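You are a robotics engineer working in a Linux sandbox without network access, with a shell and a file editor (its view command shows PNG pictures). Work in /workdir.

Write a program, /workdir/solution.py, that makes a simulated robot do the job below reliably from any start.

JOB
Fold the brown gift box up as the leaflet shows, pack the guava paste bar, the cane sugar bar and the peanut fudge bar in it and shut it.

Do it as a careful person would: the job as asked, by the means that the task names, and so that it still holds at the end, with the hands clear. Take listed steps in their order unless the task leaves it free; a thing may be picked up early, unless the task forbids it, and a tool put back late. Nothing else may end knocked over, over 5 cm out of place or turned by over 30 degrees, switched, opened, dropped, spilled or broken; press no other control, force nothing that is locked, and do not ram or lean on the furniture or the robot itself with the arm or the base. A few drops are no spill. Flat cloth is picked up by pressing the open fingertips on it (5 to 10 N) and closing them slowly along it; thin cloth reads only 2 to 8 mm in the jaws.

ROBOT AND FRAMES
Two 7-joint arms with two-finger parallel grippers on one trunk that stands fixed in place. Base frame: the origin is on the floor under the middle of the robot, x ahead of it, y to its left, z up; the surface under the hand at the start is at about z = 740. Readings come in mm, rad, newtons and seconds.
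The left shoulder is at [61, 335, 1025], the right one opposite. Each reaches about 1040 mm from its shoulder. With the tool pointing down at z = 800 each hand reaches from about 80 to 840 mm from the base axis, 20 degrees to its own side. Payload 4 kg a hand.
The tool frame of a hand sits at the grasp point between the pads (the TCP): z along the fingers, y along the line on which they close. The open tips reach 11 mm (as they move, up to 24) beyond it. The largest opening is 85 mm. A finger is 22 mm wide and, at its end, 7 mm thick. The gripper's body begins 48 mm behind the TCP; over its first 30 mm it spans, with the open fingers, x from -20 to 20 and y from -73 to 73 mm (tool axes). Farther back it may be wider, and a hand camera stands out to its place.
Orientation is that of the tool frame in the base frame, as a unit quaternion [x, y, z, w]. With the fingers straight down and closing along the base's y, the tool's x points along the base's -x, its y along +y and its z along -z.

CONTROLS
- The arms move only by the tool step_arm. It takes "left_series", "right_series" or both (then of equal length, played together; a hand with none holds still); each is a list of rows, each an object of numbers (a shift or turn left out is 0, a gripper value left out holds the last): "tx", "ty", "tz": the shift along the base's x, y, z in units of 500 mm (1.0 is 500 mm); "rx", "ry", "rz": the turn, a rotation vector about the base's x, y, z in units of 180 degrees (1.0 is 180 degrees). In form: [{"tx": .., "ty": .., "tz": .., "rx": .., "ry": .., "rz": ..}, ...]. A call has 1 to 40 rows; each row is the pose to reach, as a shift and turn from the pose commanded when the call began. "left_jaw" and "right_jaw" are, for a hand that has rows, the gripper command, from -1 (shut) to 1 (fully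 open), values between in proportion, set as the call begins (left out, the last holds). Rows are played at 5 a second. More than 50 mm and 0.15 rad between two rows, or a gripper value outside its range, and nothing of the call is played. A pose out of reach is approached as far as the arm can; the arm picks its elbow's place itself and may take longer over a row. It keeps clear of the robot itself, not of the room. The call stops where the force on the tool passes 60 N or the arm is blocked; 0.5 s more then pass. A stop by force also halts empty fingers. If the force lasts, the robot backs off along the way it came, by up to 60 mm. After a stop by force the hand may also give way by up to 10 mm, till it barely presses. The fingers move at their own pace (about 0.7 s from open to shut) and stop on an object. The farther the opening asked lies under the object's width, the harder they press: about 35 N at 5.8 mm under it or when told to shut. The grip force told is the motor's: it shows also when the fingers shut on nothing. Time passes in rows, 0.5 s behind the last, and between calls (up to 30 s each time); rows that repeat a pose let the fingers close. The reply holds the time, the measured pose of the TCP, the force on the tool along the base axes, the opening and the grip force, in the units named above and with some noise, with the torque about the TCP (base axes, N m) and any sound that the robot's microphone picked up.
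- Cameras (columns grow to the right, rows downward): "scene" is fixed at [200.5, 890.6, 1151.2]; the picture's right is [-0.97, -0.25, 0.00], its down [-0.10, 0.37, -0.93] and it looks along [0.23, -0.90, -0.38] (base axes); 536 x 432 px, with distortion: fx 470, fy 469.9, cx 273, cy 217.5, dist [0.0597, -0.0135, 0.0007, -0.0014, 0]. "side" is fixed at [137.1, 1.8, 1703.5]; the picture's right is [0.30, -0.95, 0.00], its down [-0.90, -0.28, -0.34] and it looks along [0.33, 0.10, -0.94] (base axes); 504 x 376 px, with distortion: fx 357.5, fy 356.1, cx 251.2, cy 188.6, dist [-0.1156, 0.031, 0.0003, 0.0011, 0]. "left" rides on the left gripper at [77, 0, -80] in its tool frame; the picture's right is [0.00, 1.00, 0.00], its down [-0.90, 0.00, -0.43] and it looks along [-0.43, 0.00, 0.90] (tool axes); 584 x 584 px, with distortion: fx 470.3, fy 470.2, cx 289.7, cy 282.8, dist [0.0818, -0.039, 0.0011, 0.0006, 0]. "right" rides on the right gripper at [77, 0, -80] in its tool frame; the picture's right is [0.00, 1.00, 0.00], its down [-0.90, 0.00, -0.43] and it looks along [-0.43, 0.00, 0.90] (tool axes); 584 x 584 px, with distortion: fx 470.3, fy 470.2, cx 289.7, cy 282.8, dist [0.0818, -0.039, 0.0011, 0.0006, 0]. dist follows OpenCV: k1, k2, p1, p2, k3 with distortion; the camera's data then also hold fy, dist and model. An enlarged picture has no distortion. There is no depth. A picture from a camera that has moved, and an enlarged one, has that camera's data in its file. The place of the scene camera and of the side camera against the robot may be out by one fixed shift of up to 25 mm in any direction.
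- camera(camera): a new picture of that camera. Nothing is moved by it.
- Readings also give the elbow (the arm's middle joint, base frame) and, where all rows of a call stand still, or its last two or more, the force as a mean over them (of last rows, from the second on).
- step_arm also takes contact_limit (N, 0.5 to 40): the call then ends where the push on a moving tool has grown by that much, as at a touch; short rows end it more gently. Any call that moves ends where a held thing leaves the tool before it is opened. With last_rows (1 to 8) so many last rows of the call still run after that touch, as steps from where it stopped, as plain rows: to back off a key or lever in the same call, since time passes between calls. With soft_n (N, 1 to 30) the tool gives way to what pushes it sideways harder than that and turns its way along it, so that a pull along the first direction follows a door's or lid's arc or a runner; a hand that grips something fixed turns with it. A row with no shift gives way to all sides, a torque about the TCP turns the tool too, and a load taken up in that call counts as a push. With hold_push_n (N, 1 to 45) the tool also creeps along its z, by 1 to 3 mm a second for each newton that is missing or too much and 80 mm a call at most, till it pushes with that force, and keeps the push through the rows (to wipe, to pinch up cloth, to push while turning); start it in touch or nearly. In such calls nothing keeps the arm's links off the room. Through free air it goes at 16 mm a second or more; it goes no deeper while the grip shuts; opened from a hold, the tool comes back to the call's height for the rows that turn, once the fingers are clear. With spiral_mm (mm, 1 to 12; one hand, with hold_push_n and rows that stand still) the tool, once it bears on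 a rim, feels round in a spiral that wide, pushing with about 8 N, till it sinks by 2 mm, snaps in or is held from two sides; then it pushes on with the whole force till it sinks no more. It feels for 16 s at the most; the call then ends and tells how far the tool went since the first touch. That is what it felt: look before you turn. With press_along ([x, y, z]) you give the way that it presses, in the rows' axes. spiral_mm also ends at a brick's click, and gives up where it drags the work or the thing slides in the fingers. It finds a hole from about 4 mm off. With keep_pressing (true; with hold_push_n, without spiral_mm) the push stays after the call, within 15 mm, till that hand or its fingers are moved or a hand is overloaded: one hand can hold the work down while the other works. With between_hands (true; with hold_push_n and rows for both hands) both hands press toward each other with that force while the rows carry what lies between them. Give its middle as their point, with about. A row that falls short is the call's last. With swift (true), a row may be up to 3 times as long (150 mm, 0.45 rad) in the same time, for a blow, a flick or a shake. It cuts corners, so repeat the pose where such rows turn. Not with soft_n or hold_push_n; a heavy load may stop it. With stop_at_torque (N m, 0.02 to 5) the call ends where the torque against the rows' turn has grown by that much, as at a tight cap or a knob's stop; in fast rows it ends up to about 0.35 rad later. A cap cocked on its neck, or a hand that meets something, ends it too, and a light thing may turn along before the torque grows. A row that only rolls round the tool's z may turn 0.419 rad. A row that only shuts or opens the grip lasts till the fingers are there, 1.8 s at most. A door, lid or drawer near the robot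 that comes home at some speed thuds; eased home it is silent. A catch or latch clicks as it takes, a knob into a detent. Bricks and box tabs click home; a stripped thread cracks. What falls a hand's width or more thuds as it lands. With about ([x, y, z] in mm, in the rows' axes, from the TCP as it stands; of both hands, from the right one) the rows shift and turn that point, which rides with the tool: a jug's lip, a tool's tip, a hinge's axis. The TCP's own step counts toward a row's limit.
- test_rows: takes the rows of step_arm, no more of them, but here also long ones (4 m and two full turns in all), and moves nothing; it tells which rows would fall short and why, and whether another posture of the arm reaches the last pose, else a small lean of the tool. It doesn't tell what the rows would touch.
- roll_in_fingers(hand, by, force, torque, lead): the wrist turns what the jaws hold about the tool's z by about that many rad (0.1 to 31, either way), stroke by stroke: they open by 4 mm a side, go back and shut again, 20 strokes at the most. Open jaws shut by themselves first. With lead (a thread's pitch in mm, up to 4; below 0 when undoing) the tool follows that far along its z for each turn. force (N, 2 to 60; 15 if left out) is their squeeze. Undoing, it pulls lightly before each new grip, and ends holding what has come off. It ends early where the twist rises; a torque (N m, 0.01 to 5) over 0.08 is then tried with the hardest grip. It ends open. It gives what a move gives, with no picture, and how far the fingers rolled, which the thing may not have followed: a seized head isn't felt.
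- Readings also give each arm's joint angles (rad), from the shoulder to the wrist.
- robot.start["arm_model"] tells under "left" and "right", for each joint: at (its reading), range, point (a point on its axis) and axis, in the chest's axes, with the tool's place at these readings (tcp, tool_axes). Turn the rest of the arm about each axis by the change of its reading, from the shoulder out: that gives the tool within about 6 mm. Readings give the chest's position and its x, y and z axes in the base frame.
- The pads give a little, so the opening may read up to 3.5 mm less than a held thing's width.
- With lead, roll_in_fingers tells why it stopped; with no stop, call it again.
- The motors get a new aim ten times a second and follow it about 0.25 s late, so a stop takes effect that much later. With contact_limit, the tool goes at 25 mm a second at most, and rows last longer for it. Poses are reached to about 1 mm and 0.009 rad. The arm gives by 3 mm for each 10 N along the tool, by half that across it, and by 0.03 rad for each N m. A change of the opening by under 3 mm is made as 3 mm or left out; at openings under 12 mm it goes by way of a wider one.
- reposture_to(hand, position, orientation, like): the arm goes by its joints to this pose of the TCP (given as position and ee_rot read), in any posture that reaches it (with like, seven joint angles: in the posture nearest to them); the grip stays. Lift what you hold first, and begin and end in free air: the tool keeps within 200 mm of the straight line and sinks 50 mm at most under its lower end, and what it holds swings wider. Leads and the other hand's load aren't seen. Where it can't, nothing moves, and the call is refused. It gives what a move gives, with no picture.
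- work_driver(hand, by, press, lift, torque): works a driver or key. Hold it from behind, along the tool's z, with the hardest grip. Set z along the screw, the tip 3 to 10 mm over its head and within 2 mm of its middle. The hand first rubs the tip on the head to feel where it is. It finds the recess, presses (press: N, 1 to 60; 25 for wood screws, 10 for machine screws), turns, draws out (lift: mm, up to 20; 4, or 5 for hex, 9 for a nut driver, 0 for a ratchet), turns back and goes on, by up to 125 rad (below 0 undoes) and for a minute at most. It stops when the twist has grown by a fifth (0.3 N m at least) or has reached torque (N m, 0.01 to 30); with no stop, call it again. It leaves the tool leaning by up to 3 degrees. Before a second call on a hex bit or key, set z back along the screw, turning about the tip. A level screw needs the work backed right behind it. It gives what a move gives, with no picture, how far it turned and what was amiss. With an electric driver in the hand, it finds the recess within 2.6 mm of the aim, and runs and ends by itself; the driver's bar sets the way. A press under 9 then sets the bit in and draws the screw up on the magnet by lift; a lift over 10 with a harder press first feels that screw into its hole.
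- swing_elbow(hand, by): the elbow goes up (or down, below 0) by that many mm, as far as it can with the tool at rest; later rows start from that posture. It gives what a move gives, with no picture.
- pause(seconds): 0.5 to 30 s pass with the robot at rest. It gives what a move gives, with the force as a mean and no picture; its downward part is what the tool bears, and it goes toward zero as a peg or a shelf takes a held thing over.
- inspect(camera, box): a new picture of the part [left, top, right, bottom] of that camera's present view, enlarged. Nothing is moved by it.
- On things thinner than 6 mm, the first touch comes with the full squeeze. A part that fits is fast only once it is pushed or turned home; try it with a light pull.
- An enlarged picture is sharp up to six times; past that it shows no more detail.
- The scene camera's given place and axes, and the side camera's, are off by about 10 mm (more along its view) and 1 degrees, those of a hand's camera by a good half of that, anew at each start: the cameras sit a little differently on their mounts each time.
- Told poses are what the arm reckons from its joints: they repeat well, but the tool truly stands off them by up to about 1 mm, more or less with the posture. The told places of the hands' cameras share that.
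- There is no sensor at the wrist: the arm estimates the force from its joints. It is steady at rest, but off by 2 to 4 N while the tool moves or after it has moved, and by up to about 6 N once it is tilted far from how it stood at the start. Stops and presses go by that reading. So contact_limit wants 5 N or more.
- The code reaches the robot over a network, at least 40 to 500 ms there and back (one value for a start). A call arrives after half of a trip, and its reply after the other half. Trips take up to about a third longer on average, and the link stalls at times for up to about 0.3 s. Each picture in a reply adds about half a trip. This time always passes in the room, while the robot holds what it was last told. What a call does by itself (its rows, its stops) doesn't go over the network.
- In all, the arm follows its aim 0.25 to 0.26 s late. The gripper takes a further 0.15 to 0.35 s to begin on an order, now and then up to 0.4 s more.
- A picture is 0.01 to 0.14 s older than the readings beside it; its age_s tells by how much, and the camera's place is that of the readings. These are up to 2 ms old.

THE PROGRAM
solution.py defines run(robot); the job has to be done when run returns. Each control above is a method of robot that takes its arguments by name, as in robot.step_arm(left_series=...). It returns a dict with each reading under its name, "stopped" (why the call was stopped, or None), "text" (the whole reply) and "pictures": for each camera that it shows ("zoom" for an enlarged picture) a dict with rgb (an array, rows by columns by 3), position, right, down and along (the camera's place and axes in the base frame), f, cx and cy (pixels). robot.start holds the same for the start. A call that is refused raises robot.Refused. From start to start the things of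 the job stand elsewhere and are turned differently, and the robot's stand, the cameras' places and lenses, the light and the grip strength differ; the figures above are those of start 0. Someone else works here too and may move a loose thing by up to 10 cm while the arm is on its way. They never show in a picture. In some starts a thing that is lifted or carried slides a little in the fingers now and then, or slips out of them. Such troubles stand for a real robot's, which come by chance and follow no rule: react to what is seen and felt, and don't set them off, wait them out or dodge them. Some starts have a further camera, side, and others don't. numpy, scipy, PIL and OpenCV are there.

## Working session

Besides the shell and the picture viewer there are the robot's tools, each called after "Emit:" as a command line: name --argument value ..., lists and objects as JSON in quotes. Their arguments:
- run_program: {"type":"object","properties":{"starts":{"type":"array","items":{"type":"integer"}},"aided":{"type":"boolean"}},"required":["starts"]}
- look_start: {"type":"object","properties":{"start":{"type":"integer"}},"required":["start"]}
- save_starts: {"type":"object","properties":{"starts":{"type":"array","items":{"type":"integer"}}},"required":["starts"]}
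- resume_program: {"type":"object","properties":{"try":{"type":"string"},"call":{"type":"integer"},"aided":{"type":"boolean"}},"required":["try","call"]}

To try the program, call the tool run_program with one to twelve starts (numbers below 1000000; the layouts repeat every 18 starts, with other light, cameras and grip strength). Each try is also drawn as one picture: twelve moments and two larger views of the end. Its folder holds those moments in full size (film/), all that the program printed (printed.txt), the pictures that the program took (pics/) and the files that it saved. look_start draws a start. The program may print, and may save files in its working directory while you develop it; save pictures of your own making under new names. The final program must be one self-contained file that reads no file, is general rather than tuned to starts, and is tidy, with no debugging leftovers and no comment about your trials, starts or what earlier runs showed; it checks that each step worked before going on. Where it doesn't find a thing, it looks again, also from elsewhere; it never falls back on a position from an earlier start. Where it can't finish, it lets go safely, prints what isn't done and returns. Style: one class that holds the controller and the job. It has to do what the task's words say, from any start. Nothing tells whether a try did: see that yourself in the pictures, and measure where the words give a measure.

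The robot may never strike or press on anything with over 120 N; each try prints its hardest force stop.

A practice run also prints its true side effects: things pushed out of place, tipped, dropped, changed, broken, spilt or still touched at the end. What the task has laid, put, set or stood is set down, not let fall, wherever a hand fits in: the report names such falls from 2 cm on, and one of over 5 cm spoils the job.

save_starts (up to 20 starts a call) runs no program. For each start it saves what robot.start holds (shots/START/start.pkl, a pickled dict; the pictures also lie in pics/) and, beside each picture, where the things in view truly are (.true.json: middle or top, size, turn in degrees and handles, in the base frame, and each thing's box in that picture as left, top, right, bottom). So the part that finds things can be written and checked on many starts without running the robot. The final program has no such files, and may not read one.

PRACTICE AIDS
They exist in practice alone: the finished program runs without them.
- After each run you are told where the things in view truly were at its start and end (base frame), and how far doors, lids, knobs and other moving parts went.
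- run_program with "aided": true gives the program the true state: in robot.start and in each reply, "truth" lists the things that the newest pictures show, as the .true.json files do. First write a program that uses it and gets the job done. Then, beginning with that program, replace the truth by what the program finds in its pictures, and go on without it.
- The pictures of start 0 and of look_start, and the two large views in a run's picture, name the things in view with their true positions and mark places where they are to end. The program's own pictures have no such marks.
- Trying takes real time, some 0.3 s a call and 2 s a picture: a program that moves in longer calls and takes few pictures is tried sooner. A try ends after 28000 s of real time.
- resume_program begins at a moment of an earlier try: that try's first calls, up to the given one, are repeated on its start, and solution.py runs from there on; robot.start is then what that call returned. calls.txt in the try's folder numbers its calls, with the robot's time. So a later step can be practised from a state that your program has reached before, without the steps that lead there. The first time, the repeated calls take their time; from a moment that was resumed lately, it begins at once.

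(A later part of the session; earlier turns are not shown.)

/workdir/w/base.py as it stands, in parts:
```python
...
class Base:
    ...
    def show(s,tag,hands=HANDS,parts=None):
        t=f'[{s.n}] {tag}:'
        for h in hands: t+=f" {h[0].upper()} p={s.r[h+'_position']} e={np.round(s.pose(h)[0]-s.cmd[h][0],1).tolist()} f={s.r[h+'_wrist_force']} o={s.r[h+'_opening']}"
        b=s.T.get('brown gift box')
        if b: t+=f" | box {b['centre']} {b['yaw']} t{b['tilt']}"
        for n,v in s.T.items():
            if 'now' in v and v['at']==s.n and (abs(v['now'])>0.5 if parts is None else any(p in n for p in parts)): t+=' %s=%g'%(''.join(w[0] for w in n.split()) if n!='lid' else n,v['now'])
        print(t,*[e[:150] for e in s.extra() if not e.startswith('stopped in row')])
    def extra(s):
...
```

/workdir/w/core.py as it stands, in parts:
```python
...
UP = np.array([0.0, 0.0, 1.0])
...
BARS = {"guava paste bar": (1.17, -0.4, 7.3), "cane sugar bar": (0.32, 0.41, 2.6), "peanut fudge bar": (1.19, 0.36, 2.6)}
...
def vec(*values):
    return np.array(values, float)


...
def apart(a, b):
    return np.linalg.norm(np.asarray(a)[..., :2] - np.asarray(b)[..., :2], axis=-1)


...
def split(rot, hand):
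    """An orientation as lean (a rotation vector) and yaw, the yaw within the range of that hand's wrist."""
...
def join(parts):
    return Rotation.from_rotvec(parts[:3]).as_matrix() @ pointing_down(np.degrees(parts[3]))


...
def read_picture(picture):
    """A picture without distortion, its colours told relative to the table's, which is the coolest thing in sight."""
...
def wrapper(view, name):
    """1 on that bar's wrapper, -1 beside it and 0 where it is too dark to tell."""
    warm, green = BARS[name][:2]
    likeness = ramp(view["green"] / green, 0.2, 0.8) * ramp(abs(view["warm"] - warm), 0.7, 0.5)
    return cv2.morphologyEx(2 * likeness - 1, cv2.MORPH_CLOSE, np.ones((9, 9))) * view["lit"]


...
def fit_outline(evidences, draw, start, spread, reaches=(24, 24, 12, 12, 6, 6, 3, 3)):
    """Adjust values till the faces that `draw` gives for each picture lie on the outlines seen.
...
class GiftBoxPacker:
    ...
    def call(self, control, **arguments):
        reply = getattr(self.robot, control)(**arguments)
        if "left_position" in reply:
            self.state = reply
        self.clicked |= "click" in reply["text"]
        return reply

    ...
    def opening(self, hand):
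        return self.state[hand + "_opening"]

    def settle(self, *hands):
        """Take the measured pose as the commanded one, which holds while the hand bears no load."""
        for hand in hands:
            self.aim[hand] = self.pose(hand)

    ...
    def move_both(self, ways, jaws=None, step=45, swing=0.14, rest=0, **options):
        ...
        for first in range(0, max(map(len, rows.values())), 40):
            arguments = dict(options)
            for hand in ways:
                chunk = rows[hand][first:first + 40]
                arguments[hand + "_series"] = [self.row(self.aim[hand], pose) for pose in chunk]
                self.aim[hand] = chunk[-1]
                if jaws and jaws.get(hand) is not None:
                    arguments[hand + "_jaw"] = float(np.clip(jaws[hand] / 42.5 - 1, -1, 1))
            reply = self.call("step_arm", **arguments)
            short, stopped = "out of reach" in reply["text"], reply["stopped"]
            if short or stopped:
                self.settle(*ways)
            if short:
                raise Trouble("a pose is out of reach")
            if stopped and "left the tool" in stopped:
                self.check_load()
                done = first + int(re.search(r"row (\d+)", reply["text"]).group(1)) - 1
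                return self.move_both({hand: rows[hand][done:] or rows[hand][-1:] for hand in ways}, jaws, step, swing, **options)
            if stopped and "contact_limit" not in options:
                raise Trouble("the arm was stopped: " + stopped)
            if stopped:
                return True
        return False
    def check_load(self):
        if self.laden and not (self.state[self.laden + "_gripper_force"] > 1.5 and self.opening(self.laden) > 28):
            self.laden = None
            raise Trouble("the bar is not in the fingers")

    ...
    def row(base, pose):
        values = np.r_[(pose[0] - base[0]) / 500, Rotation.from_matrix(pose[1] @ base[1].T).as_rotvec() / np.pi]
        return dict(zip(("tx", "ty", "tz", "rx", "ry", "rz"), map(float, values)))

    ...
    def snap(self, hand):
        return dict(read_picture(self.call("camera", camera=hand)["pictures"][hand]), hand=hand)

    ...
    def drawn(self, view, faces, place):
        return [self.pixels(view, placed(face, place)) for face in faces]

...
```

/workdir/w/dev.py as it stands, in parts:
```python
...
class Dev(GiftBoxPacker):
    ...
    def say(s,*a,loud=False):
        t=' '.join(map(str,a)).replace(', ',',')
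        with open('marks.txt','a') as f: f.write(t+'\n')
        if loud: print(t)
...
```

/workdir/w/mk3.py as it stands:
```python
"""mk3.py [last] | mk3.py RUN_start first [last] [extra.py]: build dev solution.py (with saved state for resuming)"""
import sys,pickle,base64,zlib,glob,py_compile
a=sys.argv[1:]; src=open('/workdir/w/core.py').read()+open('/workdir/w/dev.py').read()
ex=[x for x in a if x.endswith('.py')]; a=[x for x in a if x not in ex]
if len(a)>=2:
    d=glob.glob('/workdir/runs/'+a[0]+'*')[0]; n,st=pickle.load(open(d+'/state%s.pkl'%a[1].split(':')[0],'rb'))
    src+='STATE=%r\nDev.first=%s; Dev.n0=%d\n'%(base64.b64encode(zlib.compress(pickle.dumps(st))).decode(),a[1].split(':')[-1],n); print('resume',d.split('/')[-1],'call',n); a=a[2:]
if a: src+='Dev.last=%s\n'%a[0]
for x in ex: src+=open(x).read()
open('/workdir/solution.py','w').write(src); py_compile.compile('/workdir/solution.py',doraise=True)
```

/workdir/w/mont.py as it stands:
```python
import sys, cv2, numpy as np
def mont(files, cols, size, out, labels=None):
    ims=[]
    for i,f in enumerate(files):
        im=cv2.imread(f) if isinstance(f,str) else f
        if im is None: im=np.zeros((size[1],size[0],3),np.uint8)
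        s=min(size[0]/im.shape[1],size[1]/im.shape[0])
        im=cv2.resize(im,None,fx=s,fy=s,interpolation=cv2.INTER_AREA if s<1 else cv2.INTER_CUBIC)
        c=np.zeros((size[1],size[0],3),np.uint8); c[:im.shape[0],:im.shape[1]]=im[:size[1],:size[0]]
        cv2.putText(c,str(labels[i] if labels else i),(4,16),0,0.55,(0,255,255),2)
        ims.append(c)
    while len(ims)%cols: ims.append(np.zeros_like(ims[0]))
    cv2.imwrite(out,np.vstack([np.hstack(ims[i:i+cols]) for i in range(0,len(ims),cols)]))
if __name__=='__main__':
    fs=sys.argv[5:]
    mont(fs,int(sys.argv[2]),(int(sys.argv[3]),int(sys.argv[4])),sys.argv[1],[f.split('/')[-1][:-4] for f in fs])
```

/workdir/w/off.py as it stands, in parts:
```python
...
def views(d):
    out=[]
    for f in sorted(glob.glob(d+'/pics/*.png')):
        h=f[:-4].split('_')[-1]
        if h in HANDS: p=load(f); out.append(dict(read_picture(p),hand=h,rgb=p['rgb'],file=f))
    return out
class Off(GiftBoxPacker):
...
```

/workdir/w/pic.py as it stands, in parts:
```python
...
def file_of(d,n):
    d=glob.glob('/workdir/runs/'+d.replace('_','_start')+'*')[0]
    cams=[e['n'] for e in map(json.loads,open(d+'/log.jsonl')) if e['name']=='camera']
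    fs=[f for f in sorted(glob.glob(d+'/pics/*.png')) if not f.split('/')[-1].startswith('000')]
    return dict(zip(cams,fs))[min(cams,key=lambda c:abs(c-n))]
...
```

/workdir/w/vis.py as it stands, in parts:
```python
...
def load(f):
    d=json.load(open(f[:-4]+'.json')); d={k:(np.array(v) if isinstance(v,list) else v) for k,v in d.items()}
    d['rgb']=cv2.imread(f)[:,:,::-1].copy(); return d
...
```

View /tmp/m.png

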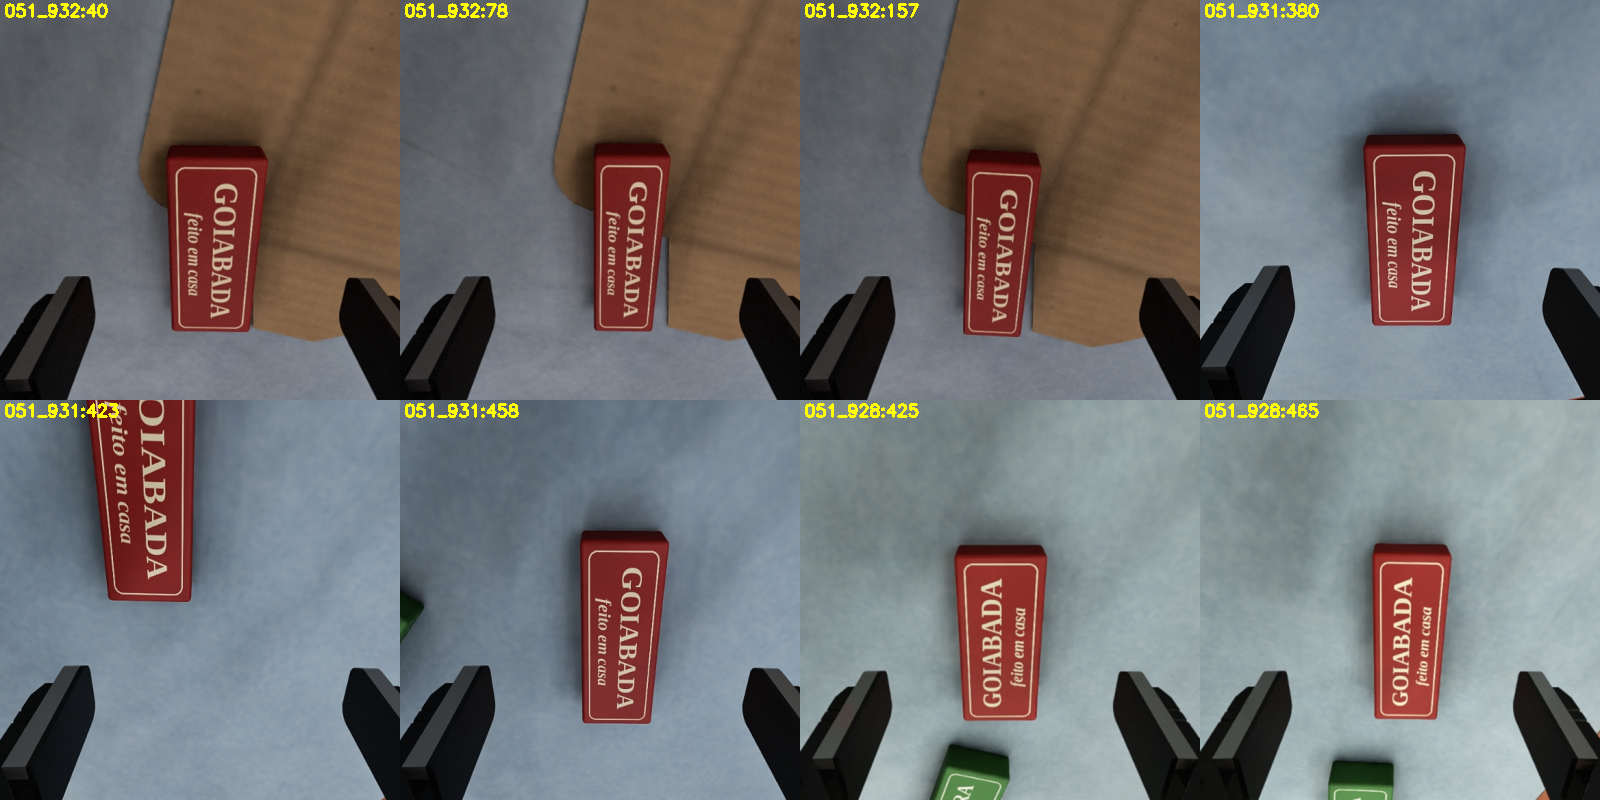

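```bash
cd /workdir/w; cat > t9.py <<'E'
from off import *; import core,re
def faces(w,l=95,h=17):
    ring=vec((-1,-1),(1,-1),(1,1),(-1,1))*(l/2,w/2); low,high=np.c_[ring,np.zeros(4)],np.c_[ring,np.full(4,h)]
    return [high]+[vec(low[i-1],low[i],high[i],high[i-1]) for i in range(4)]
key=sys.argv[1]; name=[n for n in BARS if key in n][0]
for d in sorted(sum([glob.glob('/workdir/runs/'+a+'*') for a in sys.argv[2:]],[])):
    log=[json.loads(l) for l in open(d+'/log.jsonl')]; cams=[e['n'] for e in log if e['name']=='camera']
    fs=[f for f in sorted(glob.glob(d+'/pics/*.png')) if not f.split('/')[-1].startswith('000')]; F=dict(zip(cams,fs))
    st=sorted(glob.glob(d+'/state*.pkl'),key=lambda f:int(re.findall(r'\d+',f)[-1]))[-1]; s=Off(); s.mount=pickle.load(open(st,'rb'))[1]['mount']; out=[]
    for i,e in enumerate(log):
        if e['name']!='camera' or i==0: continue
        h=e['k']['camera']; p=log[i-1]['r'].get(h+'_position'); T=[t for t in e['r'].get('truth') or [] if t['name']==name]
        if not p or p[2]>810 or not T or apart(p,T[0]['centre'])>25: continue
        v=dict(read_picture(load(F[e['n']])),hand=h); t=T[0]; z=t['centre'][2]-748.5
        val,_,share=fit_outline([wrapper(v,name)],lambda x:[s.drawn(v,[f+(0,0,z) for f in faces(x[3],x[4])],x)],vec(*t['centre'][:2],t['yaw'],38,95),(10,10,10,8,8))
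        g=[]
        for e2 in log[i+1:i+12]:
            if e2['name']!='step_arm': continue
            r=e2['r']; j=e2['k'].get(h+'_jaw')
            if j is not None and (j+1)*42.5<41 or (g and r[h+'_gripper_force']>1.5) or (g and 'left the' in (r['stopped'] or '')): g.append('%s%.1f/%.1f%s'%('' if j is None else 'c%.1f:'%((j+1)*42.5),r[h+'_opening'],r[h+'_gripper_force'],'!' if 'left the' in (r['stopped'] or '') else ''))
        print(d[-12:].replace('start',''),e['n'],h[0],'w%.1f l%.0f'%(val[3],val[4]),' '.join(g[:5]))
E
timeout 570 python3 t9.py guava 046 047 049 050 051
```

```text
047_919 40 l w39.3 l93 c37.7:37.2/1.0 c33.7:34.1/4.3 33.7/4.6 33.7/3.9 34.1/4.8
047_923 41 l w39.4 l93 c37.7:37.2/1.6 c35.4:36.0/1.7 c31.2:33.2/4.8 33.2/4.6 33.2/5.0
049_919 40 l w39.5 l94 c32.7:33.2/5.3 33.2/5.0 33.2/5.5 33.2/4.6
049_919 379 l w39.4 l94 c32.7:33.7/4.9 33.7/4.8 33.7/4.1 34.1/5.5
049_921 40 l w39.3 l95 c32.7:33.9/3.3 33.9/3.2 33.9/2.9 33.9/3.0
049_921 366 l w39.3 l92 c32.7:33.9/3.9 33.9/3.5 33.9/4.1 34.3/4.2
049_922 364 l w39.5 l95 c32.7:34.1/3.3 34.1/3.1 34.1/3.2 34.1/4.2
049_924 40 l w39.6 l93 c32.7:34.6/3.8 34.6/3.9 34.6/4.5 34.6/4.9
049_924 385 l w39.6 l93 c32.7:35.0/4.0 35.0/4.5 35.0/3.3 35.0/5.2
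049_926 40 l w39.4 l95 c32.7:34.5/3.9 33.9/3.2 33.9/3.5 34.5/3.8
049_926 378 l w39.5 l95 c32.7:34.8/3.9 34.5/2.9 34.5/3.2 34.8/3.8
050_919 379 l w39.5 l93 c32.7:32.3/6.7 32.3/6.9 32.3/6.0 32.3/6.5 32.3/6.4
051_928 56 l w39.5 l93 
051_928 73 l w39.5 l93 c32.7:34.4/3.6 34.4/3.9 34.4/3.6 34.8/4.1
051_928 385 l w39.4 l93 c32.7:34.4/4.0 34.4/3.3 33.2/0.1!
051_928 425 l w39.4 l95 c32.7:34.8/4.3 34.4/4.2 32.4/0.0!
051_928 465 l w33.7 l93 
051_928 500 l w33.7 l92 
051_928 535 l w33.7 l93 
051_929 126 l w39.4 l93 c32.7:34.4/3.6 33.9/3.8 34.4/3.6 34.4/3.8
051_931 41 l w39.3 l95 c32.7:33.9/4.3 33.9/4.3 33.9/3.9 33.9/4.5
051_931 380 l w39.2 l95 c32.7:33.1/0.4! c32.7:33.1/0.8 c30.9:30.0/3.5 30.0/2.7 28.9/0.1!
051_931 458 l w33.8 l92 c32.7:31.6/1.6 c30.9:31.2/1.9 c29.1:28.5/5.6 28.5/5.1 28.5/6.2
051_932 40 l w39.5 l91 c32.7:32.8/0.1! c32.7:33.3/0.4 c30.9:31.2/0.1! c30.9:31.2/0.9 c29.1:29.6/0.0!
051_932 78 l w29.1 l90 c32.7:33.3/0.1 c30.9:31.2/0.0 c29.1:29.6/0.5
051_932 157 l w29.3 l90 
051_932 194 l w29.2 l90 
051_933 57 l w39.7 l94 
051_933 74 l w39.6 l93 c32.7:34.0/4.5 34.0/4.4 34.0/4.2 34.0/4.8
051_933 415 l w39.6 l93 c32.7:32.3/7.3 32.3/7.0 32.3/7.6 32.3/7.8 32.8/8.3
051_935 40 l w39.6 l93 c32.7:34.0/3.6 34.0/3.8 34.0/3.5 34.0/3.3
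051_935 399 l w39.6 l93 c32.7:42.1/1.7! c32.7:32.9/2.5 c30.9:32.4/3.7 32.4/3.3 32.4/3.6
```

```bash
cd /workdir; cat > w/x1.py <<'E'

def xwork(s):
    h='left'
    def g(o,rest=4):
        s.call('step_arm',left_series=[{}]*rest,left_jaw=o/42.5-1); r=s.state
        return '%.1f:%.1f/%.1f%s'%(o,r[h+'_opening'],r[h+'_gripper_force'],'!' if r['stopped'] else '')
    for seq in ((44,41,38),(44,41,38,35),(43,40,37,34),(44,41,38,35,32),(42,37),(42,36),(42,35),(42,34),(42,33),(38,),(37,),(36,),(35,),(34,),(33,),(32.7,),(32.7,),(32.7,),(32,),(44,41,38,35,32,29,26,23)):
        s.say(*[g(o) for o in seq]); g(60,3)
Dev.work=xwork
E
python3 w/mk3.py 051_start932 1 w/x1.py
```

```text
resume 051_start932 call 38
```

Emit:
resume_program --try "051_start932" --call 42 --aided true

```text
start 932: the program ran to its end; ended at 241 s after 64 calls; force stops 0; side effects: sweets guava broken; picture: runs/052_start932/film.png
truly, at the start (base frame, mm): brown gift box middle [444.0, 67.0, 741.0], turned -75.0 degrees; guava paste bar middle [660.0, 213.0, 750.0], turned 120.0 degrees; brown gift box inside top [448.0, 68.0, 742.0], turned -75.0 degrees; cane sugar bar middle [354.0, 247.0, 750.0], turned 78.0 degrees; peanut fudge bar middle [545.0, -277.0, 748.0], turned 76.0 degrees; brown gift box right inner wall middle [492.0, -118.0, 741.0], turned to -0.0 degrees (shut 90.0, open 0.0); brown gift box right wall top middle [484.0, -85.0, 741.0], turned to -0.0 degrees (shut 90.0, open 0.0); brown gift box right outer wall middle [475.0, -52.0, 741.0], turned to -0.0 degrees (shut 90.0, open 0.0); brown gift box right back ear middle [556.0, -21.0, 741.0], turned to -0.0 degrees (shut 90.0, open 0.0); brown gift box right front ear middle [389.0,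 -64.0, 741.0], turned to -0.0 degrees (shut 90.0, open 0.0); brown gift box left back ear middle [499.0, 198.0, 741.0], turned to 0.0 degrees (shut 90.0, open 0.0); brown gift box left inner wall middle [396.0, 252.0, 741.0], turned to 0.0 degrees (shut 90.0, open 0.0); brown gift box left lid wing middle [587.0, 214.0, 741.0], turned to 0.0 degrees (shut 90.0, open 0.0); brown gift box left wall top middle [405.0, 219.0, 741.0], turned to 0.0 degrees (shut 90.0, open 0.0); brown gift box left outer wall middle [413.0, 186.0, 741.0], turned to -0.0 degrees (shut 90.0, open 0.0); brown gift box right lid wing middle [641.0, 8.0, 741.0], turned to -0.0 degrees (shut 90.0, open 0.0)
truly, at the end (base frame, mm): brown gift box middle [444.0, 67.0, 741.0], turned -75.0 degrees; guava paste bar middle [661.0, 214.0, 750.0], turned 120.0 degrees; brown gift box inside top [448.0, 68.0, 742.0], turned -75.0 degrees; cane sugar bar middle [354.0, 247.0, 750.0], turned 78.0 degrees; peanut fudge bar middle [545.0, -277.0, 748.0], turned 76.0 degrees; brown gift box left lid wing middle [587.0, 214.0, 741.0], turned to 0.0 degrees (shut 90.0, open 0.0); brown gift box tuck flap middle [694.0, 132.0, 741.0], turned to -0.0 degrees (shut 90.0, open 0.0); brown gift box lid middle [613.0, 111.0, 741.0], turned to 0.0 degrees (shut 90.0, open 0.0); brown gift box left back ear middle [499.0, 198.0, 741.0], turned to 0.0 degrees (shut 90.0, open 0.0); brown gift box back wall middle [529.0, 89.0, 741.0], turned to -0.0 degrees (shut 90.0, open 0.0); brown gift box right lid wing middle [641.0, 8.0, 741.0], turned to 0.0 degrees (shut 90.0, open 0.0); brown gift box left outer wall middle [413.0, 186.0, 741.0], turned to -0.0 degrees (shut 90.0, open 0.0); brown gift box right back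 ear middle [556.0, -21.0, 741.0], turned to -0.0 degrees (shut 90.0, open 0.0); brown gift box left wall top middle [404.0, 219.0, 741.0], turned to 0.0 degrees (shut 90.0, open 0.0); brown gift box left inner wall middle [396.0, 252.0, 741.0], turned to -0.0 degrees (shut 90.0, open 0.0); brown gift box right outer wall middle [475.0, -52.0, 741.0], turned to 0.0 degrees (shut 90.0, open 0.0)
truly, parts that move: brown gift box right inner wall turns from 90 (shut) to 0 (open) degrees: -0 at the start, -0 to -0 on the way, -0 at the end; brown gift box right wall top turns from 90 (shut) to 0 (open) degrees: -0 at the start, -0 to -0 on the way, -0 at the end; brown gift box right outer wall turns from 90 (shut) to 0 (open) degrees: -0 at the start, -0 to -0 on the way, 0 at the end; brown gift box right back ear turns from 90 (shut) to 0 (open) degrees: -0 at the start, -0 to -0 on the way, -0 at the end; brown gift box right front ear turns from 90 (shut) to 0 (open) degrees: -0 at the start, -0 to -0 on the way, -0 at the end; brown gift box left back ear turns from 90 (shut) to 0 (open) degrees: 0 at the start, 0 to 0 on the way, 0 at the end; brown gift box left inner wall turns from 90 (shut) to 0 (open) degrees: 0 at the start, 0 to 0 on the way, -0 at the end; brown gift box left lid wing turns from 90 (shut) to 0 (open) degrees: 0 at the start, 0 to 0 on the way, 0 at the end
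END bw=-0 lbe=0 liw=-0 low=-0 lwt=0 lw=0 lid=0 rbe=-0 row=0 rw=0 tuck=-0 guav[-89,246,10] cane[-197,-43,10] pean[358,12,8]
```

```bash
cd /workdir; head -30 runs/052_start932/marks.txt | cut -c1-200
```

```text
44.0:44.5/0.0 41.0:41.1/0.0 38.0:36.9/1.3
44.0:43.7/0.1 41.0:40.8/0.0 38.0:38.0/0.8 35.0:34.8/0.0!
43.0:42.9/0.0 40.0:40.0/0.1 37.0:36.9/0.1 34.0:34.1/0.8
44.0:43.9/0.1 41.0:41.1/0.1 38.0:38.0/0.0 35.0:35.1/0.6 32.0:30.4/3.2
42.0:42.1/0.0 37.0:37.2/0.0
42.0:42.4/0.0 36.0:36.4/0.0
42.0:42.4/0.2 35.0:35.1/0.3
42.0:42.4/0.1 34.0:32.5/0.6
42.0:42.4/0.0 33.0:32.0/1.3
38.0:38.0/0.2
37.0:37.2/0.0
36.0:35.9/0.1
35.0:35.1/0.4
34.0:34.3/0.4
33.0:32.8/0.8
32.7:32.5/0.8
32.7:32.8/0.0!
32.7:32.8/0.4
32.0:32.5/0.6
44.0:43.9/0.0 41.0:41.1/0.1 38.0:38.5/0.1 35.0:35.1/0.0 32.0:30.4/0.9 29.0:39.3/0.1! 26.0:30.4/1.9! 23.0:23.7/0.1!
END bw=-0 lbe=0 liw=-0 low=-0 lwt=0 lw=0 lid=0 rbe=-0 row=0 rw=0 tuck=-0 guav[-89,246,10] cane[-197,-43,10] pean[358,12,8]
```

```bash
cd /workdir; python3 - <<'E'
import json
t=None;out=[]
for e in map(json.loads,open('runs/052_start932/log.jsonl')):
    r=e['r']; o=(e['k']['left_jaw']+1)*42.5
    b=[x for x in r['truth'] if 'guava' in x['name']][0]
    if o<59: out.append('%.0f:%.1f/%.1f %.1fs%s'%(o,r['left_opening'],r['left_gripper_force'],r['time']-(t or r['time']),' '+r['stopped'][11:17] if r['stopped'] else '')+(' '+str([x for x in e['extra'] if 'stopped' not in x]) if [x for x in e['extra'] if 'stopped' not in x] else ''))
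    else: print(' | '.join(out),b['size'],b['tilt']); out=[]
    t=r['time']
E
grep -h "broken\|side eff" -r runs/03[67]*/printed.txt runs/03[67]*/*.txt 2>/dev/null | head; ls runs/052_start932; sed -n 38,50p runs/052_start932/calls.txt | cut -c1-200
```

```text
44:44.5/0.0 0.0s | 41:41.1/0.0 1.4s | 38:36.9/1.3 1.4s [95.0, 40.0, 17.0] 2
44:43.7/0.1 1.8s | 41:40.8/0.0 1.4s | 38:38.0/0.8 1.4s | 35:34.8/0.0 1.8s row 4  [95.0, 40.0, 17.0] 2
43:42.9/0.0 1.8s | 40:40.0/0.1 1.4s | 37:36.9/0.1 1.4s | 34:34.1/0.8 1.5s [95.0, 40.0, 17.0] 2
44:43.9/0.1 1.8s | 41:41.1/0.1 1.4s | 38:38.0/0.0 1.5s | 35:35.1/0.6 1.4s | 32:30.4/3.2 1.8s [95.0, 40.0, 17.0] 2
42:42.1/0.0 1.9s | 37:37.2/0.0 1.6s [95.0, 40.0, 17.0] 2
42:42.4/0.0 1.8s | 36:36.4/0.0 1.9s [95.0, 40.0, 17.0] 2
42:42.4/0.2 1.8s | 35:35.1/0.3 1.8s [95.0, 40.0, 17.0] 2
42:42.4/0.1 1.8s | 34:32.5/0.6 1.6s [95.0, 40.0, 17.0] 2
42:42.4/0.0 2.1s | 33:32.0/1.3 2.0s [95.0, 40.0, 17.0] 2
38:38.0/0.2 1.8s [95.0, 40.0, 17.0] 2
37:37.2/0.0 2.0s [95.0, 40.0, 17.0] 2
36:35.9/0.1 2.0s [95.0, 40.0, 17.0] 2
35:35.1/0.4 1.9s [95.0, 40.0, 17.0] 2
34:34.3/0.4 1.8s [95.0, 40.0, 17.0] 2
33:32.8/0.8 2.1s [95.0, 40.0, 17.0] 2
33:32.5/0.8 2.2s [95.0, 40.0, 17.0] 2
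33:32.8/0.0 2.5s row 4  [95.0, 40.0, 17.0] 2
33:32.8/0.4 2.0s [95.0, 40.0, 17.0] 2
32:32.5/0.6 1.9s [95.0, 40.0, 17.0] 2
44:43.9/0.0 1.8s | 41:41.1/0.1 1.4s | 38:38.5/0.1 1.5s | 35:35.1/0.0 1.4s | 32:30.4/0.9 1.4s | 29:39.3/0.1 1.4s row 3  | 26:30.4/1.9 1.7s row 4  | 23:23.7/0.1 1.5s row 4  [95.0, 40.0, 17.0] 2
calls.txt
film
film.png
log.jsonl
marks.txt
printed.txt
solution.py
38 119.7 s reposture_to
39 127.3 s step_arm
40 127.5 s camera
41 129.1 s step_arm
42 130.8 s step_arm
43 132.6 s step_arm
44 134.0 s step_arm
45 135.4 s step_arm
46 137.1 s step_arm
47 138.9 s step_arm
48 140.3 s step_arm
49 141.7 s step_arm
50 143.5 s step_arm
```

```bash
cd /workdir; cat > w/x1.py <<'E'

def xwork(s):
    h='left'; N='guava paste bar'; s.settle(h); p,R=s.aim[h]; z0=[t for t in s.robot.start['truth'] if t['name']==N][0]['centre'][2]
    def go(dz,rest,o=None):
        k={} if o is None else dict(left_jaw=o/42.5-1)
        s.call('step_arm',left_series=[s.row(s.aim[h],(p+UP*dz,R))]*rest,**k); r=s.state; s.aim[h]=(p+UP*dz,R)
        if r['stopped']: s.settle(h)
        return '%.1f/%.1f%s'%(r[h+'_opening'],r[h+'_gripper_force'],'!' if r['stopped'] else '')
    for o in (37.5,37,36.5,36,35.5,35,34,33):
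        out=[]
        for k in range(7):
            a=go(0,4,o); b=go(12,5); dz=s.T[N]['centre'][2]-z0; go(0,2); go(0,2,60)
            out.append('%s%s+%d'%(a,'!' if '!' in b else '',dz))
        s.say(o,*out)
Dev.work=xwork
E
python3 w/mk3.py 051_start932 1 w/x1.py
```

```text
resume 051_start932 call 38
```

Emit:
resume_program --try "051_start932" --call 42 --aided true

```text
start 932: the program ran to its end; ended at 473 s after 224 calls; force stops 0; side effects: sweets guava broken; picture: runs/053_start932/film.png
truly, at the start (base frame, mm): brown gift box middle [444.0, 67.0, 741.0], turned -75.0 degrees; guava paste bar middle [660.0, 213.0, 750.0], turned 120.0 degrees; brown gift box inside top [448.0, 68.0, 742.0], turned -75.0 degrees; cane sugar bar middle [354.0, 247.0, 750.0], turned 78.0 degrees; peanut fudge bar middle [545.0, -277.0, 748.0], turned 76.0 degrees; brown gift box right inner wall middle [492.0, -118.0, 741.0], turned to -0.0 degrees (shut 90.0, open 0.0); brown gift box right wall top middle [484.0, -85.0, 741.0], turned to -0.0 degrees (shut 90.0, open 0.0); brown gift box right outer wall middle [475.0, -52.0, 741.0], turned to -0.0 degrees (shut 90.0, open 0.0); brown gift box right back ear middle [556.0, -21.0, 741.0], turned to -0.0 degrees (shut 90.0, open 0.0); brown gift box right front ear middle [389.0, -64.0, 741.0], turned to -0.0 degrees (shut 90.0, open 0.0); brown gift box left back ear middle [499.0, 198.0, 741.0], turned to 0.0 degrees (shut 90.0, open 0.0); brown gift box left inner wall middle [396.0, 252.0, 741.0], turned to 0.0 degrees (shut 90.0, open 0.0); brown gift box left lid wing middle [587.0, 214.0, 741.0], turned to 0.0 degrees (shut 90.0, open 0.0); brown gift box left wall top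 middle [405.0, 219.0, 741.0], turned to 0.0 degrees (shut 90.0, open 0.0); brown gift box left outer wall middle [413.0, 186.0, 741.0], turned to -0.0 degrees (shut 90.0, open 0.0); brown gift box right lid wing middle [641.0, 8.0, 741.0], turned to -0.0 degrees (shut 90.0, open 0.0)
truly, at the end (base frame, mm): brown gift box middle [441.0, 66.0, 741.0], turned -76.0 degrees; guava paste bar middle [649.0, 232.0, 750.0], turned 120.0 degrees; brown gift box inside top [445.0, 67.0, 742.0], turned -76.0 degrees; cane sugar bar middle [353.0, 247.0, 750.0], turned 77.0 degrees; peanut fudge bar middle [545.0, -277.0, 748.0], turned 76.0 degrees; brown gift box left lid wing middle [585.0, 213.0, 741.0], turned to 0.0 degrees (shut 90.0, open 0.0); brown gift box tuck flap middle [692.0, 130.0, 741.0], turned to -0.0 degrees (shut 90.0, open 0.0); brown gift box lid middle [611.0, 109.0, 741.0], turned to 0.0 degrees (shut 90.0, open 0.0); brown gift box left back ear middle [497.0, 197.0, 741.0], turned to 0.0 degrees (shut 90.0, open 0.0); brown gift box back wall middle [527.0, 88.0, 741.0], turned to -0.0 degrees (shut 90.0, open 0.0); brown gift box right lid wing middle [638.0, 6.0, 741.0], turned to -0.0 degrees (shut 90.0, open 0.0); brown gift box right back ear middle [553.0, -22.0, 741.0], turned to 0.0 degrees (shut 90.0, open 0.0); brown gift box left outer wall middle [411.0, 185.0, 741.0], turned to -0.0 degrees (shut 90.0, open 0.0); brown gift box left wall top middle [402.0, 219.0, 741.0], turned to 0.0 degrees (shut 90.0, open 0.0); brown gift box left inner wall middle [394.0, 251.0, 741.0], turned to -0.0 degrees (shut 90.0, open 0.0); brown gift box right outer wall middle [472.0, -53.0, 741.0], turned to -0.0 degrees (shut 90.0, open 0.0)
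truly, parts that move: brown gift box right inner wall turns from 90 (shut) to 0 (open) degrees: -0 at the start, -0 to -0 on the way, -0 at the end; brown gift box right wall top turns from 90 (shut) to 0 (open) degrees: -0 at the start, -0 to -0 on the way, -0 at the end; brown gift box right outer wall turns from 90 (shut) to 0 (open) degrees: -0 at the start, -0 to -0 on the way, -0 at the end; brown gift box right back ear turns from 90 (shut) to 0 (open) degrees: -0 at the start, -0 to -0 on the way, 0 at the end; brown gift box right front ear turns from 90 (shut) to 0 (open) degrees: -0 at the start, -0 to -0 on the way, -0 at the end; brown gift box left back ear turns from 90 (shut) to 0 (open) degrees: 0 at the start, 0 to 0 on the way, 0 at the end; brown gift box left inner wall turns from 90 (shut) to 0 (open) degrees: 0 at the start, 0 to 0 on the way, -0 at the end; brown gift box left lid wing turns from 90 (shut) to 0 (open) degrees: 0 at the start, 0 to 0 on the way, 0 at the end
END bw=-0 lbe=0 liw=-0 low=-0 lwt=0 lw=0 lid=0 rbe=0 row=-0 rw=-0 tuck=-0 guav[-109,239,10] cane[-197,-44,10] pean[358,12,8]
```

```bash
cd /workdir; head -30 runs/053_start932/marks.txt | cut -c1-200
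```

```text
37.5 37.7/1.0+12 36.9/1.3+13 36.9/1.4+12 36.4/1.5+12 38.0/0.8+11 36.9/1.2+12 36.9/1.3+13
37 35.9/1.6+12 37.2/1.4+12 36.4/1.8+12 36.4/1.5+12 36.4/1.3+12 36.4/1.1+13 36.4/1.4+12
36.5 36.9/1.3+12 35.9/1.8+12 35.9/0.1!+0 36.9/1.2+0 36.9/0.0+0 36.9/0.1+0 36.9/0.0+0
36 35.9/1.0+0 35.9/0.5+0 36.4/0.6+0 36.4/0.9+0 36.9/0.5+0 36.9/0.0+0 35.9/0.5+0
35.5 36.4/1.4+0 36.4/0.8+0 35.6/0.7+4 35.6/0.9+0 35.9/0.4+0 35.9/0.6+0 36.4/0.6+0
35 33.5/1.4+6 35.1/0.9+4 33.5/0.9!+6 35.1/1.1+3 33.5/1.2+6 34.8/1.3+5 33.5/1.0+6
34 34.1/1.1+5 33.3/1.2+9 33.3/1.5!+8 33.5/1.1+6 34.1/1.5!+6 33.3/1.6+8 33.5/1.6!+6
33 33.3/0.1!+0 33.5/0.7+0 33.5/1.1+0 32.8/0.9+3 33.3/0.4+0 33.5/0.3+0 33.5/1.1+0
END bw=-0 lbe=0 liw=-0 low=-0 lwt=0 lw=0 lid=0 rbe=0 row=-0 rw=-0 tuck=-0 guav[-109,239,10] cane[-197,-44,10] pean[358,12,8]
```

```bash
cd /workdir; cat > w/x1.py <<'E'

def xwork(s):
    h='left'; N='guava paste bar'; s.settle(h); p,R=s.aim[h]
    def g(o,rest=3):
        s.call('step_arm',left_series=[{}]*rest,left_jaw=o/42.5-1); r=s.state
        return r[h+'_opening'],r[h+'_gripper_force'],bool(r['stopped'])
    def area(): return int((wrapper(s.snap(h),N)>0).sum()/100)
    s.say('area',area())
    for pre,o in ((41,38),(40.6,37.5),(50,37.5),(40.1,37),(50,37),(39.6,36.5),(50,36.5),(50,36)):
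        out=[]
        for k in range(30):
            g(pre); out.append(g(o))
            if pre<45 and k%3==2: g(50)
        g(60); a=np.array(out,float)
        s.say(pre,o,'open %.1f..%.1f force %.1f..%.1f mean %.1f stops %s area %d'%(a[:,0].min(),a[:,0].max(),a[:,1].min(),a[:,1].max(),a[:,1].mean(),np.nonzero(a[:,2])[0].tolist(),area()))
Dev.work=xwork
E
python3 w/mk3.py 051_start932 1 w/x1.py
```

```text
resume 051_start932 call 38
```

Emit:
resume_program --try "051_start932" --call 42 --aided true

```text
start 932: the program ran to its end; ended at 930 s after 537 calls; force stops 0; side effects: none; picture: runs/054_start932/film.png
truly, at the start (base frame, mm): brown gift box middle [444.0, 67.0, 741.0], turned -75.0 degrees; guava paste bar middle [660.0, 213.0, 750.0], turned 120.0 degrees; brown gift box inside top [448.0, 68.0, 742.0], turned -75.0 degrees; cane sugar bar middle [354.0, 247.0, 750.0], turned 78.0 degrees; peanut fudge bar middle [545.0, -277.0, 748.0], turned 76.0 degrees; brown gift box right inner wall middle [492.0, -118.0, 741.0], turned to -0.0 degrees (shut 90.0, open 0.0); brown gift box right wall top middle [484.0, -85.0, 741.0], turned to -0.0 degrees (shut 90.0, open 0.0); brown gift box right outer wall middle [475.0, -52.0, 741.0], turned to -0.0 degrees (shut 90.0, open 0.0); brown gift box right back ear middle [556.0, -21.0, 741.0], turned to -0.0 degrees (shut 90.0, open 0.0); brown gift box right front ear middle [389.0, -64.0, 741.0], turned to -0.0 degrees (shut 90.0, open 0.0); brown gift box left back ear middle [499.0, 198.0, 741.0], turned to 0.0 degrees (shut 90.0, open 0.0); brown gift box left inner wall middle [396.0, 252.0, 741.0], turned to 0.0 degrees (shut 90.0, open 0.0); brown gift box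 left lid wing middle [587.0, 214.0, 741.0], turned to 0.0 degrees (shut 90.0, open 0.0); brown gift box left wall top middle [405.0, 219.0, 741.0], turned to 0.0 degrees (shut 90.0, open 0.0); brown gift box left outer wall middle [413.0, 186.0, 741.0], turned to -0.0 degrees (shut 90.0, open 0.0); brown gift box right lid wing middle [641.0, 8.0, 741.0], turned to -0.0 degrees (shut 90.0, open 0.0)
truly, at the end (base frame, mm): brown gift box middle [442.0, 67.0, 741.0], turned -76.0 degrees; guava paste bar middle [655.0, 224.0, 750.0], turned 120.0 degrees; brown gift box inside top [446.0, 68.0, 742.0], turned -76.0 degrees; cane sugar bar middle [353.0, 247.0, 750.0], turned 77.0 degrees; peanut fudge bar middle [545.0, -277.0, 748.0], turned 76.0 degrees; brown gift box left lid wing middle [586.0, 213.0, 741.0], turned to 0.0 degrees (shut 90.0, open 0.0); brown gift box tuck flap middle [692.0, 131.0, 741.0], turned to 0.0 degrees (shut 90.0, open 0.0); brown gift box lid middle [611.0, 110.0, 741.0], turned to -0.0 degrees (shut 90.0, open 0.0); brown gift box left back ear middle [497.0, 198.0, 741.0], turned to 0.0 degrees (shut 90.0, open 0.0); brown gift box back wall middle [527.0, 88.0, 741.0], turned to -0.0 degrees (shut 90.0, open 0.0); brown gift box right lid wing middle [639.0, 7.0, 741.0], turned to -0.0 degrees (shut 90.0, open 0.0); brown gift box right back ear middle [554.0, -22.0, 741.0], turned to -0.0 degrees (shut 90.0, open 0.0); brown gift box left outer wall middle [411.0, 186.0, 741.0], turned to -0.0 degrees (shut 90.0, open 0.0); brown gift box left wall top middle [403.0, 219.0, 741.0], turned to 0.0 degrees (shut 90.0, open 0.0); brown gift box left inner wall middle [394.0, 252.0, 741.0], turned to -0.0 degrees (shut 90.0, open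 0.0); brown gift box right outer wall middle [472.0, -53.0, 741.0], turned to -0.0 degrees (shut 90.0, open 0.0)
truly, parts that move: brown gift box right inner wall turns from 90 (shut) to 0 (open) degrees: -0 at the start, -0 to -0 on the way, -0 at the end; brown gift box right wall top turns from 90 (shut) to 0 (open) degrees: -0 at the start, -0 to -0 on the way, -0 at the end; brown gift box right outer wall turns from 90 (shut) to 0 (open) degrees: -0 at the start, -0 to -0 on the way, -0 at the end; brown gift box right back ear turns from 90 (shut) to 0 (open) degrees: -0 at the start, -0 to -0 on the way, -0 at the end; brown gift box right front ear turns from 90 (shut) to 0 (open) degrees: -0 at the start, -0 to -0 on the way, -0 at the end; brown gift box left back ear turns from 90 (shut) to 0 (open) degrees: 0 at the start, 0 to 0 on the way, 0 at the end; brown gift box left inner wall turns from 90 (shut) to 0 (open) degrees: 0 at the start, 0 to 0 on the way, -0 at the end; brown gift box left lid wing turns from 90 (shut) to 0 (open) degrees: 0 at the start, 0 to 0 on the way, 0 at the end
END bw=-0 lbe=0 liw=-0 low=-0 lwt=0 lw=0 lid=-0 rbe=-0 row=-0 rw=-0 tuck=0 guav[-100,243,10] cane[-197,-44,10] pean[358,12,8]
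```

```bash
cd /workdir; head -30 runs/054_start932/marks.txt | cut -c1-200
```

```text
area 474
41 38 open 36.9..38.5 force 0.4..1.8 mean 1.2 stops [] area 451
40.6 37.5 open 36.4..40.0 force 0.6..2.6 mean 1.4 stops [26] area 419
50 37.5 open 36.4..37.7 force 0.3..2.2 mean 1.2 stops [] area 391
40.1 37 open 35.6..37.2 force 0.0..1.9 mean 0.2 stops [3] area 356
50 37 open 37.2..37.2 force 0.0..0.2 mean 0.1 stops [] area 355
39.6 36.5 open 36.4..37.2 force 0.0..1.0 mean 0.2 stops [] area 353
50 36.5 open 36.4..37.2 force 0.0..1.3 mean 0.2 stops [] area 354
50 36 open 35.9..36.9 force 0.2..1.7 mean 0.8 stops [] area 351
END bw=-0 lbe=0 liw=-0 low=-0 lwt=0 lw=0 lid=-0 rbe=-0 row=-0 rw=-0 tuck=0 guav[-100,243,10] cane[-197,-44,10] pean[358,12,8]
```

```bash
cd /workdir; for r in 933 935; do echo "#### $r"; grep -E "^== 1[1-3]|\] (bar|FAILED|packed|parted|down)" runs/051_start$r/marks.txt | sed -E 's/ box[+-][^ ]*//; s/ paste bar| sugar bar| fudge bar//; s/stopped in //; s/the held thing//' | cut -c1-100 | awk '/== 11/{p=1} p' | head -48; done; echo; grep -vE "confirm|err [+-][0-9.]+ [+-][0-9.]+ [+-][0-9.]+$" runs/051_start929/marks.txt | cut -c1-190 | head -12
```

```text
#### 933
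== 11 pack guava call 413 t1093
[415] bar guava [595.8,359.7,56.8] 0.79 
[419] bar 7.0 [-364,166,30] f[-1,-1,-3] o32 held[-5,0,20] t0 
[423] down [49,7,8] f[0,0,-2] o33 held[-4,0,18] t12 
[434] packed {'guav': 49} 
== 12 pack cane call 434 t1146
[436] bar cane [621.0,480.2,62.6] 0.81 
[440] bar 17.7 [-484,189,30] f[-1,-1,-2] o40 held[-4,-1,19] t0 
[450] FAILED  STOP row 5 (left hand):  left the tool; 
== 12 pack cane call 450 t1183
[466] packed {'guav': 49} 
[476] bar cane [432.7,232.4,0.4] 0.76 
[492] packed {'guav': 49} 
[494] bar cane [433.2,231.6,-0.1] 0.91 
[498] bar 18.5 [-289,-4,31] f[-2,0,-1] o40 held[-7,0,19] t0 
[502] down [-48,7,10] f[0,0,3] o40 held[-7,0,19] t15 
[513] packed {'guav': 48,'cane': -47} 
== 13 pack peanut call 513 t1316
[529] packed {'guav': 49,'cane': -47} 
[534] parted [0,17,7] f[-1,-1,1] o33 
[544] packed {'guav': 49,'cane': -50} 
[546] bar peanut [636.4,-400.4,75.1] 0.85 
[550] bar 5.4 [405,206,31] f[1,1,-1] o38 held[-5,0,19] t0 
[554] down [-1,7,12] f[0,1,-1] o38 held[-5,0,18] t1 
[565] packed {'guav': 50,'cane': -51,'pean': -1} 
[627] packed {} 
#### 935
== 11 pack guava call 397 t1194
[399] bar guava [329.1,398.3,150.7] 0.82 
[406] bar 3.3 [-401,-103,30] f[-1,-1,0] o32 held[-8,1,19] t0 
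[410] down [48,7,7] f[-1,0,0] o32 held[-8,0,18] t10 
[421] packed {'guav': 47} 
== 12 pack cane call 421 t1262
[423] bar cane [556.3,329.8,158.0] 0.93 
[434] FAILED  STOP row 1 (left hand):  left the tool; 
== 12 pack cane call 434 t1291
[450] packed {'guav': 47} 
[460] bar cane [556.1,328.8,158.2] 0.96 
[462] bar cane [556.6,328.2,158.8] 0.88 
[466] bar 18.8 [-330,123,29] f[1,-1,0] o40 held[-7,0,18] t0 
[474] FAILED  STOP row 6 (left hand):  left the tool; 
== 12 pack cane call 474 t1384
[490] packed {'guav': 47} 
[500] bar cane [497.7,310.7,159.3] 0.97 
[502] bar cane [497.8,309.7,159.4] 0.90 
[506] bar 19.2 [-311,64,30] f[1,1,1] o40 held[-7,0,19] t0 
[514] FAILED  STOP row 14 (left hand):  left the tool;
== 12 pack cane call 514 t1482
[530] packed {'guav': 47} 
[540] bar cane [440.1,283.1,102.9] 0.99 
[542] bar cane [433.6,337.9,103.0] 0.84 
[549] FAILED 
== 12 pack cane call 549 t1568
[559] bar cane [433.3,337.3,103.2] 0.84 
[563] bar 19.1 [-341,3,30] f[1,0,-1] o40 held[-8,0,19] t0 
[567] down [-47,8,11] f[-1,-1,3] o40 held[-9,0,19] t16 
[578] packed {'guav': 46,'cane': -46} 
== 13 pack peanut call 578 t1643
[583] parted [-1,17,7] f[-2,2,0] o33 
[593] packed {'guav': 47,'cane': -50} 
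[595] bar peanut [299.6,-354.6,153.3] 0.69 
[599] bar 3.3 [352,-137,31] f[1,3,-2] o39 held[-5,1,19] t0 
[603] down [-1,7,12] f[0,2,-1] o39 held[-5,0,18] t0 
[614] packed {'guav': 49,'cane': -50,'pean': -1} 
[676] packed {} 

== 0 survey  call 0 t0
[38] calib [627.4,-25.1,-345.7,12.1,-0.1,0.8,-0.8,-1.5,-1.3,23.6,31.7,-8.9,4.3,-2.3,-1.5] 0.06 
[44] FAILED 
== 0 survey  call 44 t135
[81] calib [628.1,-26.9,-348.1,19.2,2.4,-4.4,-0.3,-2.3,-0.5,18.9,29.2,-13.4,3.9,-1.5,0.2] 0.06 
[87] FAILED 
== 0 survey  call 87 t246
[124] calib [565.7,-19.3,-14.9,-5.1,-1.9,1.3,-0.5,-0.0,0.4,-0.0,-1.5,-3.4,0.2,0.1,-1.0] 0.90 
[124] bar guava paste bar [462.4,335.0,176.4] 0.72 
[124] bar cane sugar bar [704.1,322.1,160.0] 0.93 
[124] bar peanut fudge bar [466.3,-196.9,150.6] 0.56 
== 1 raise_front_wall  call 124 t347
```

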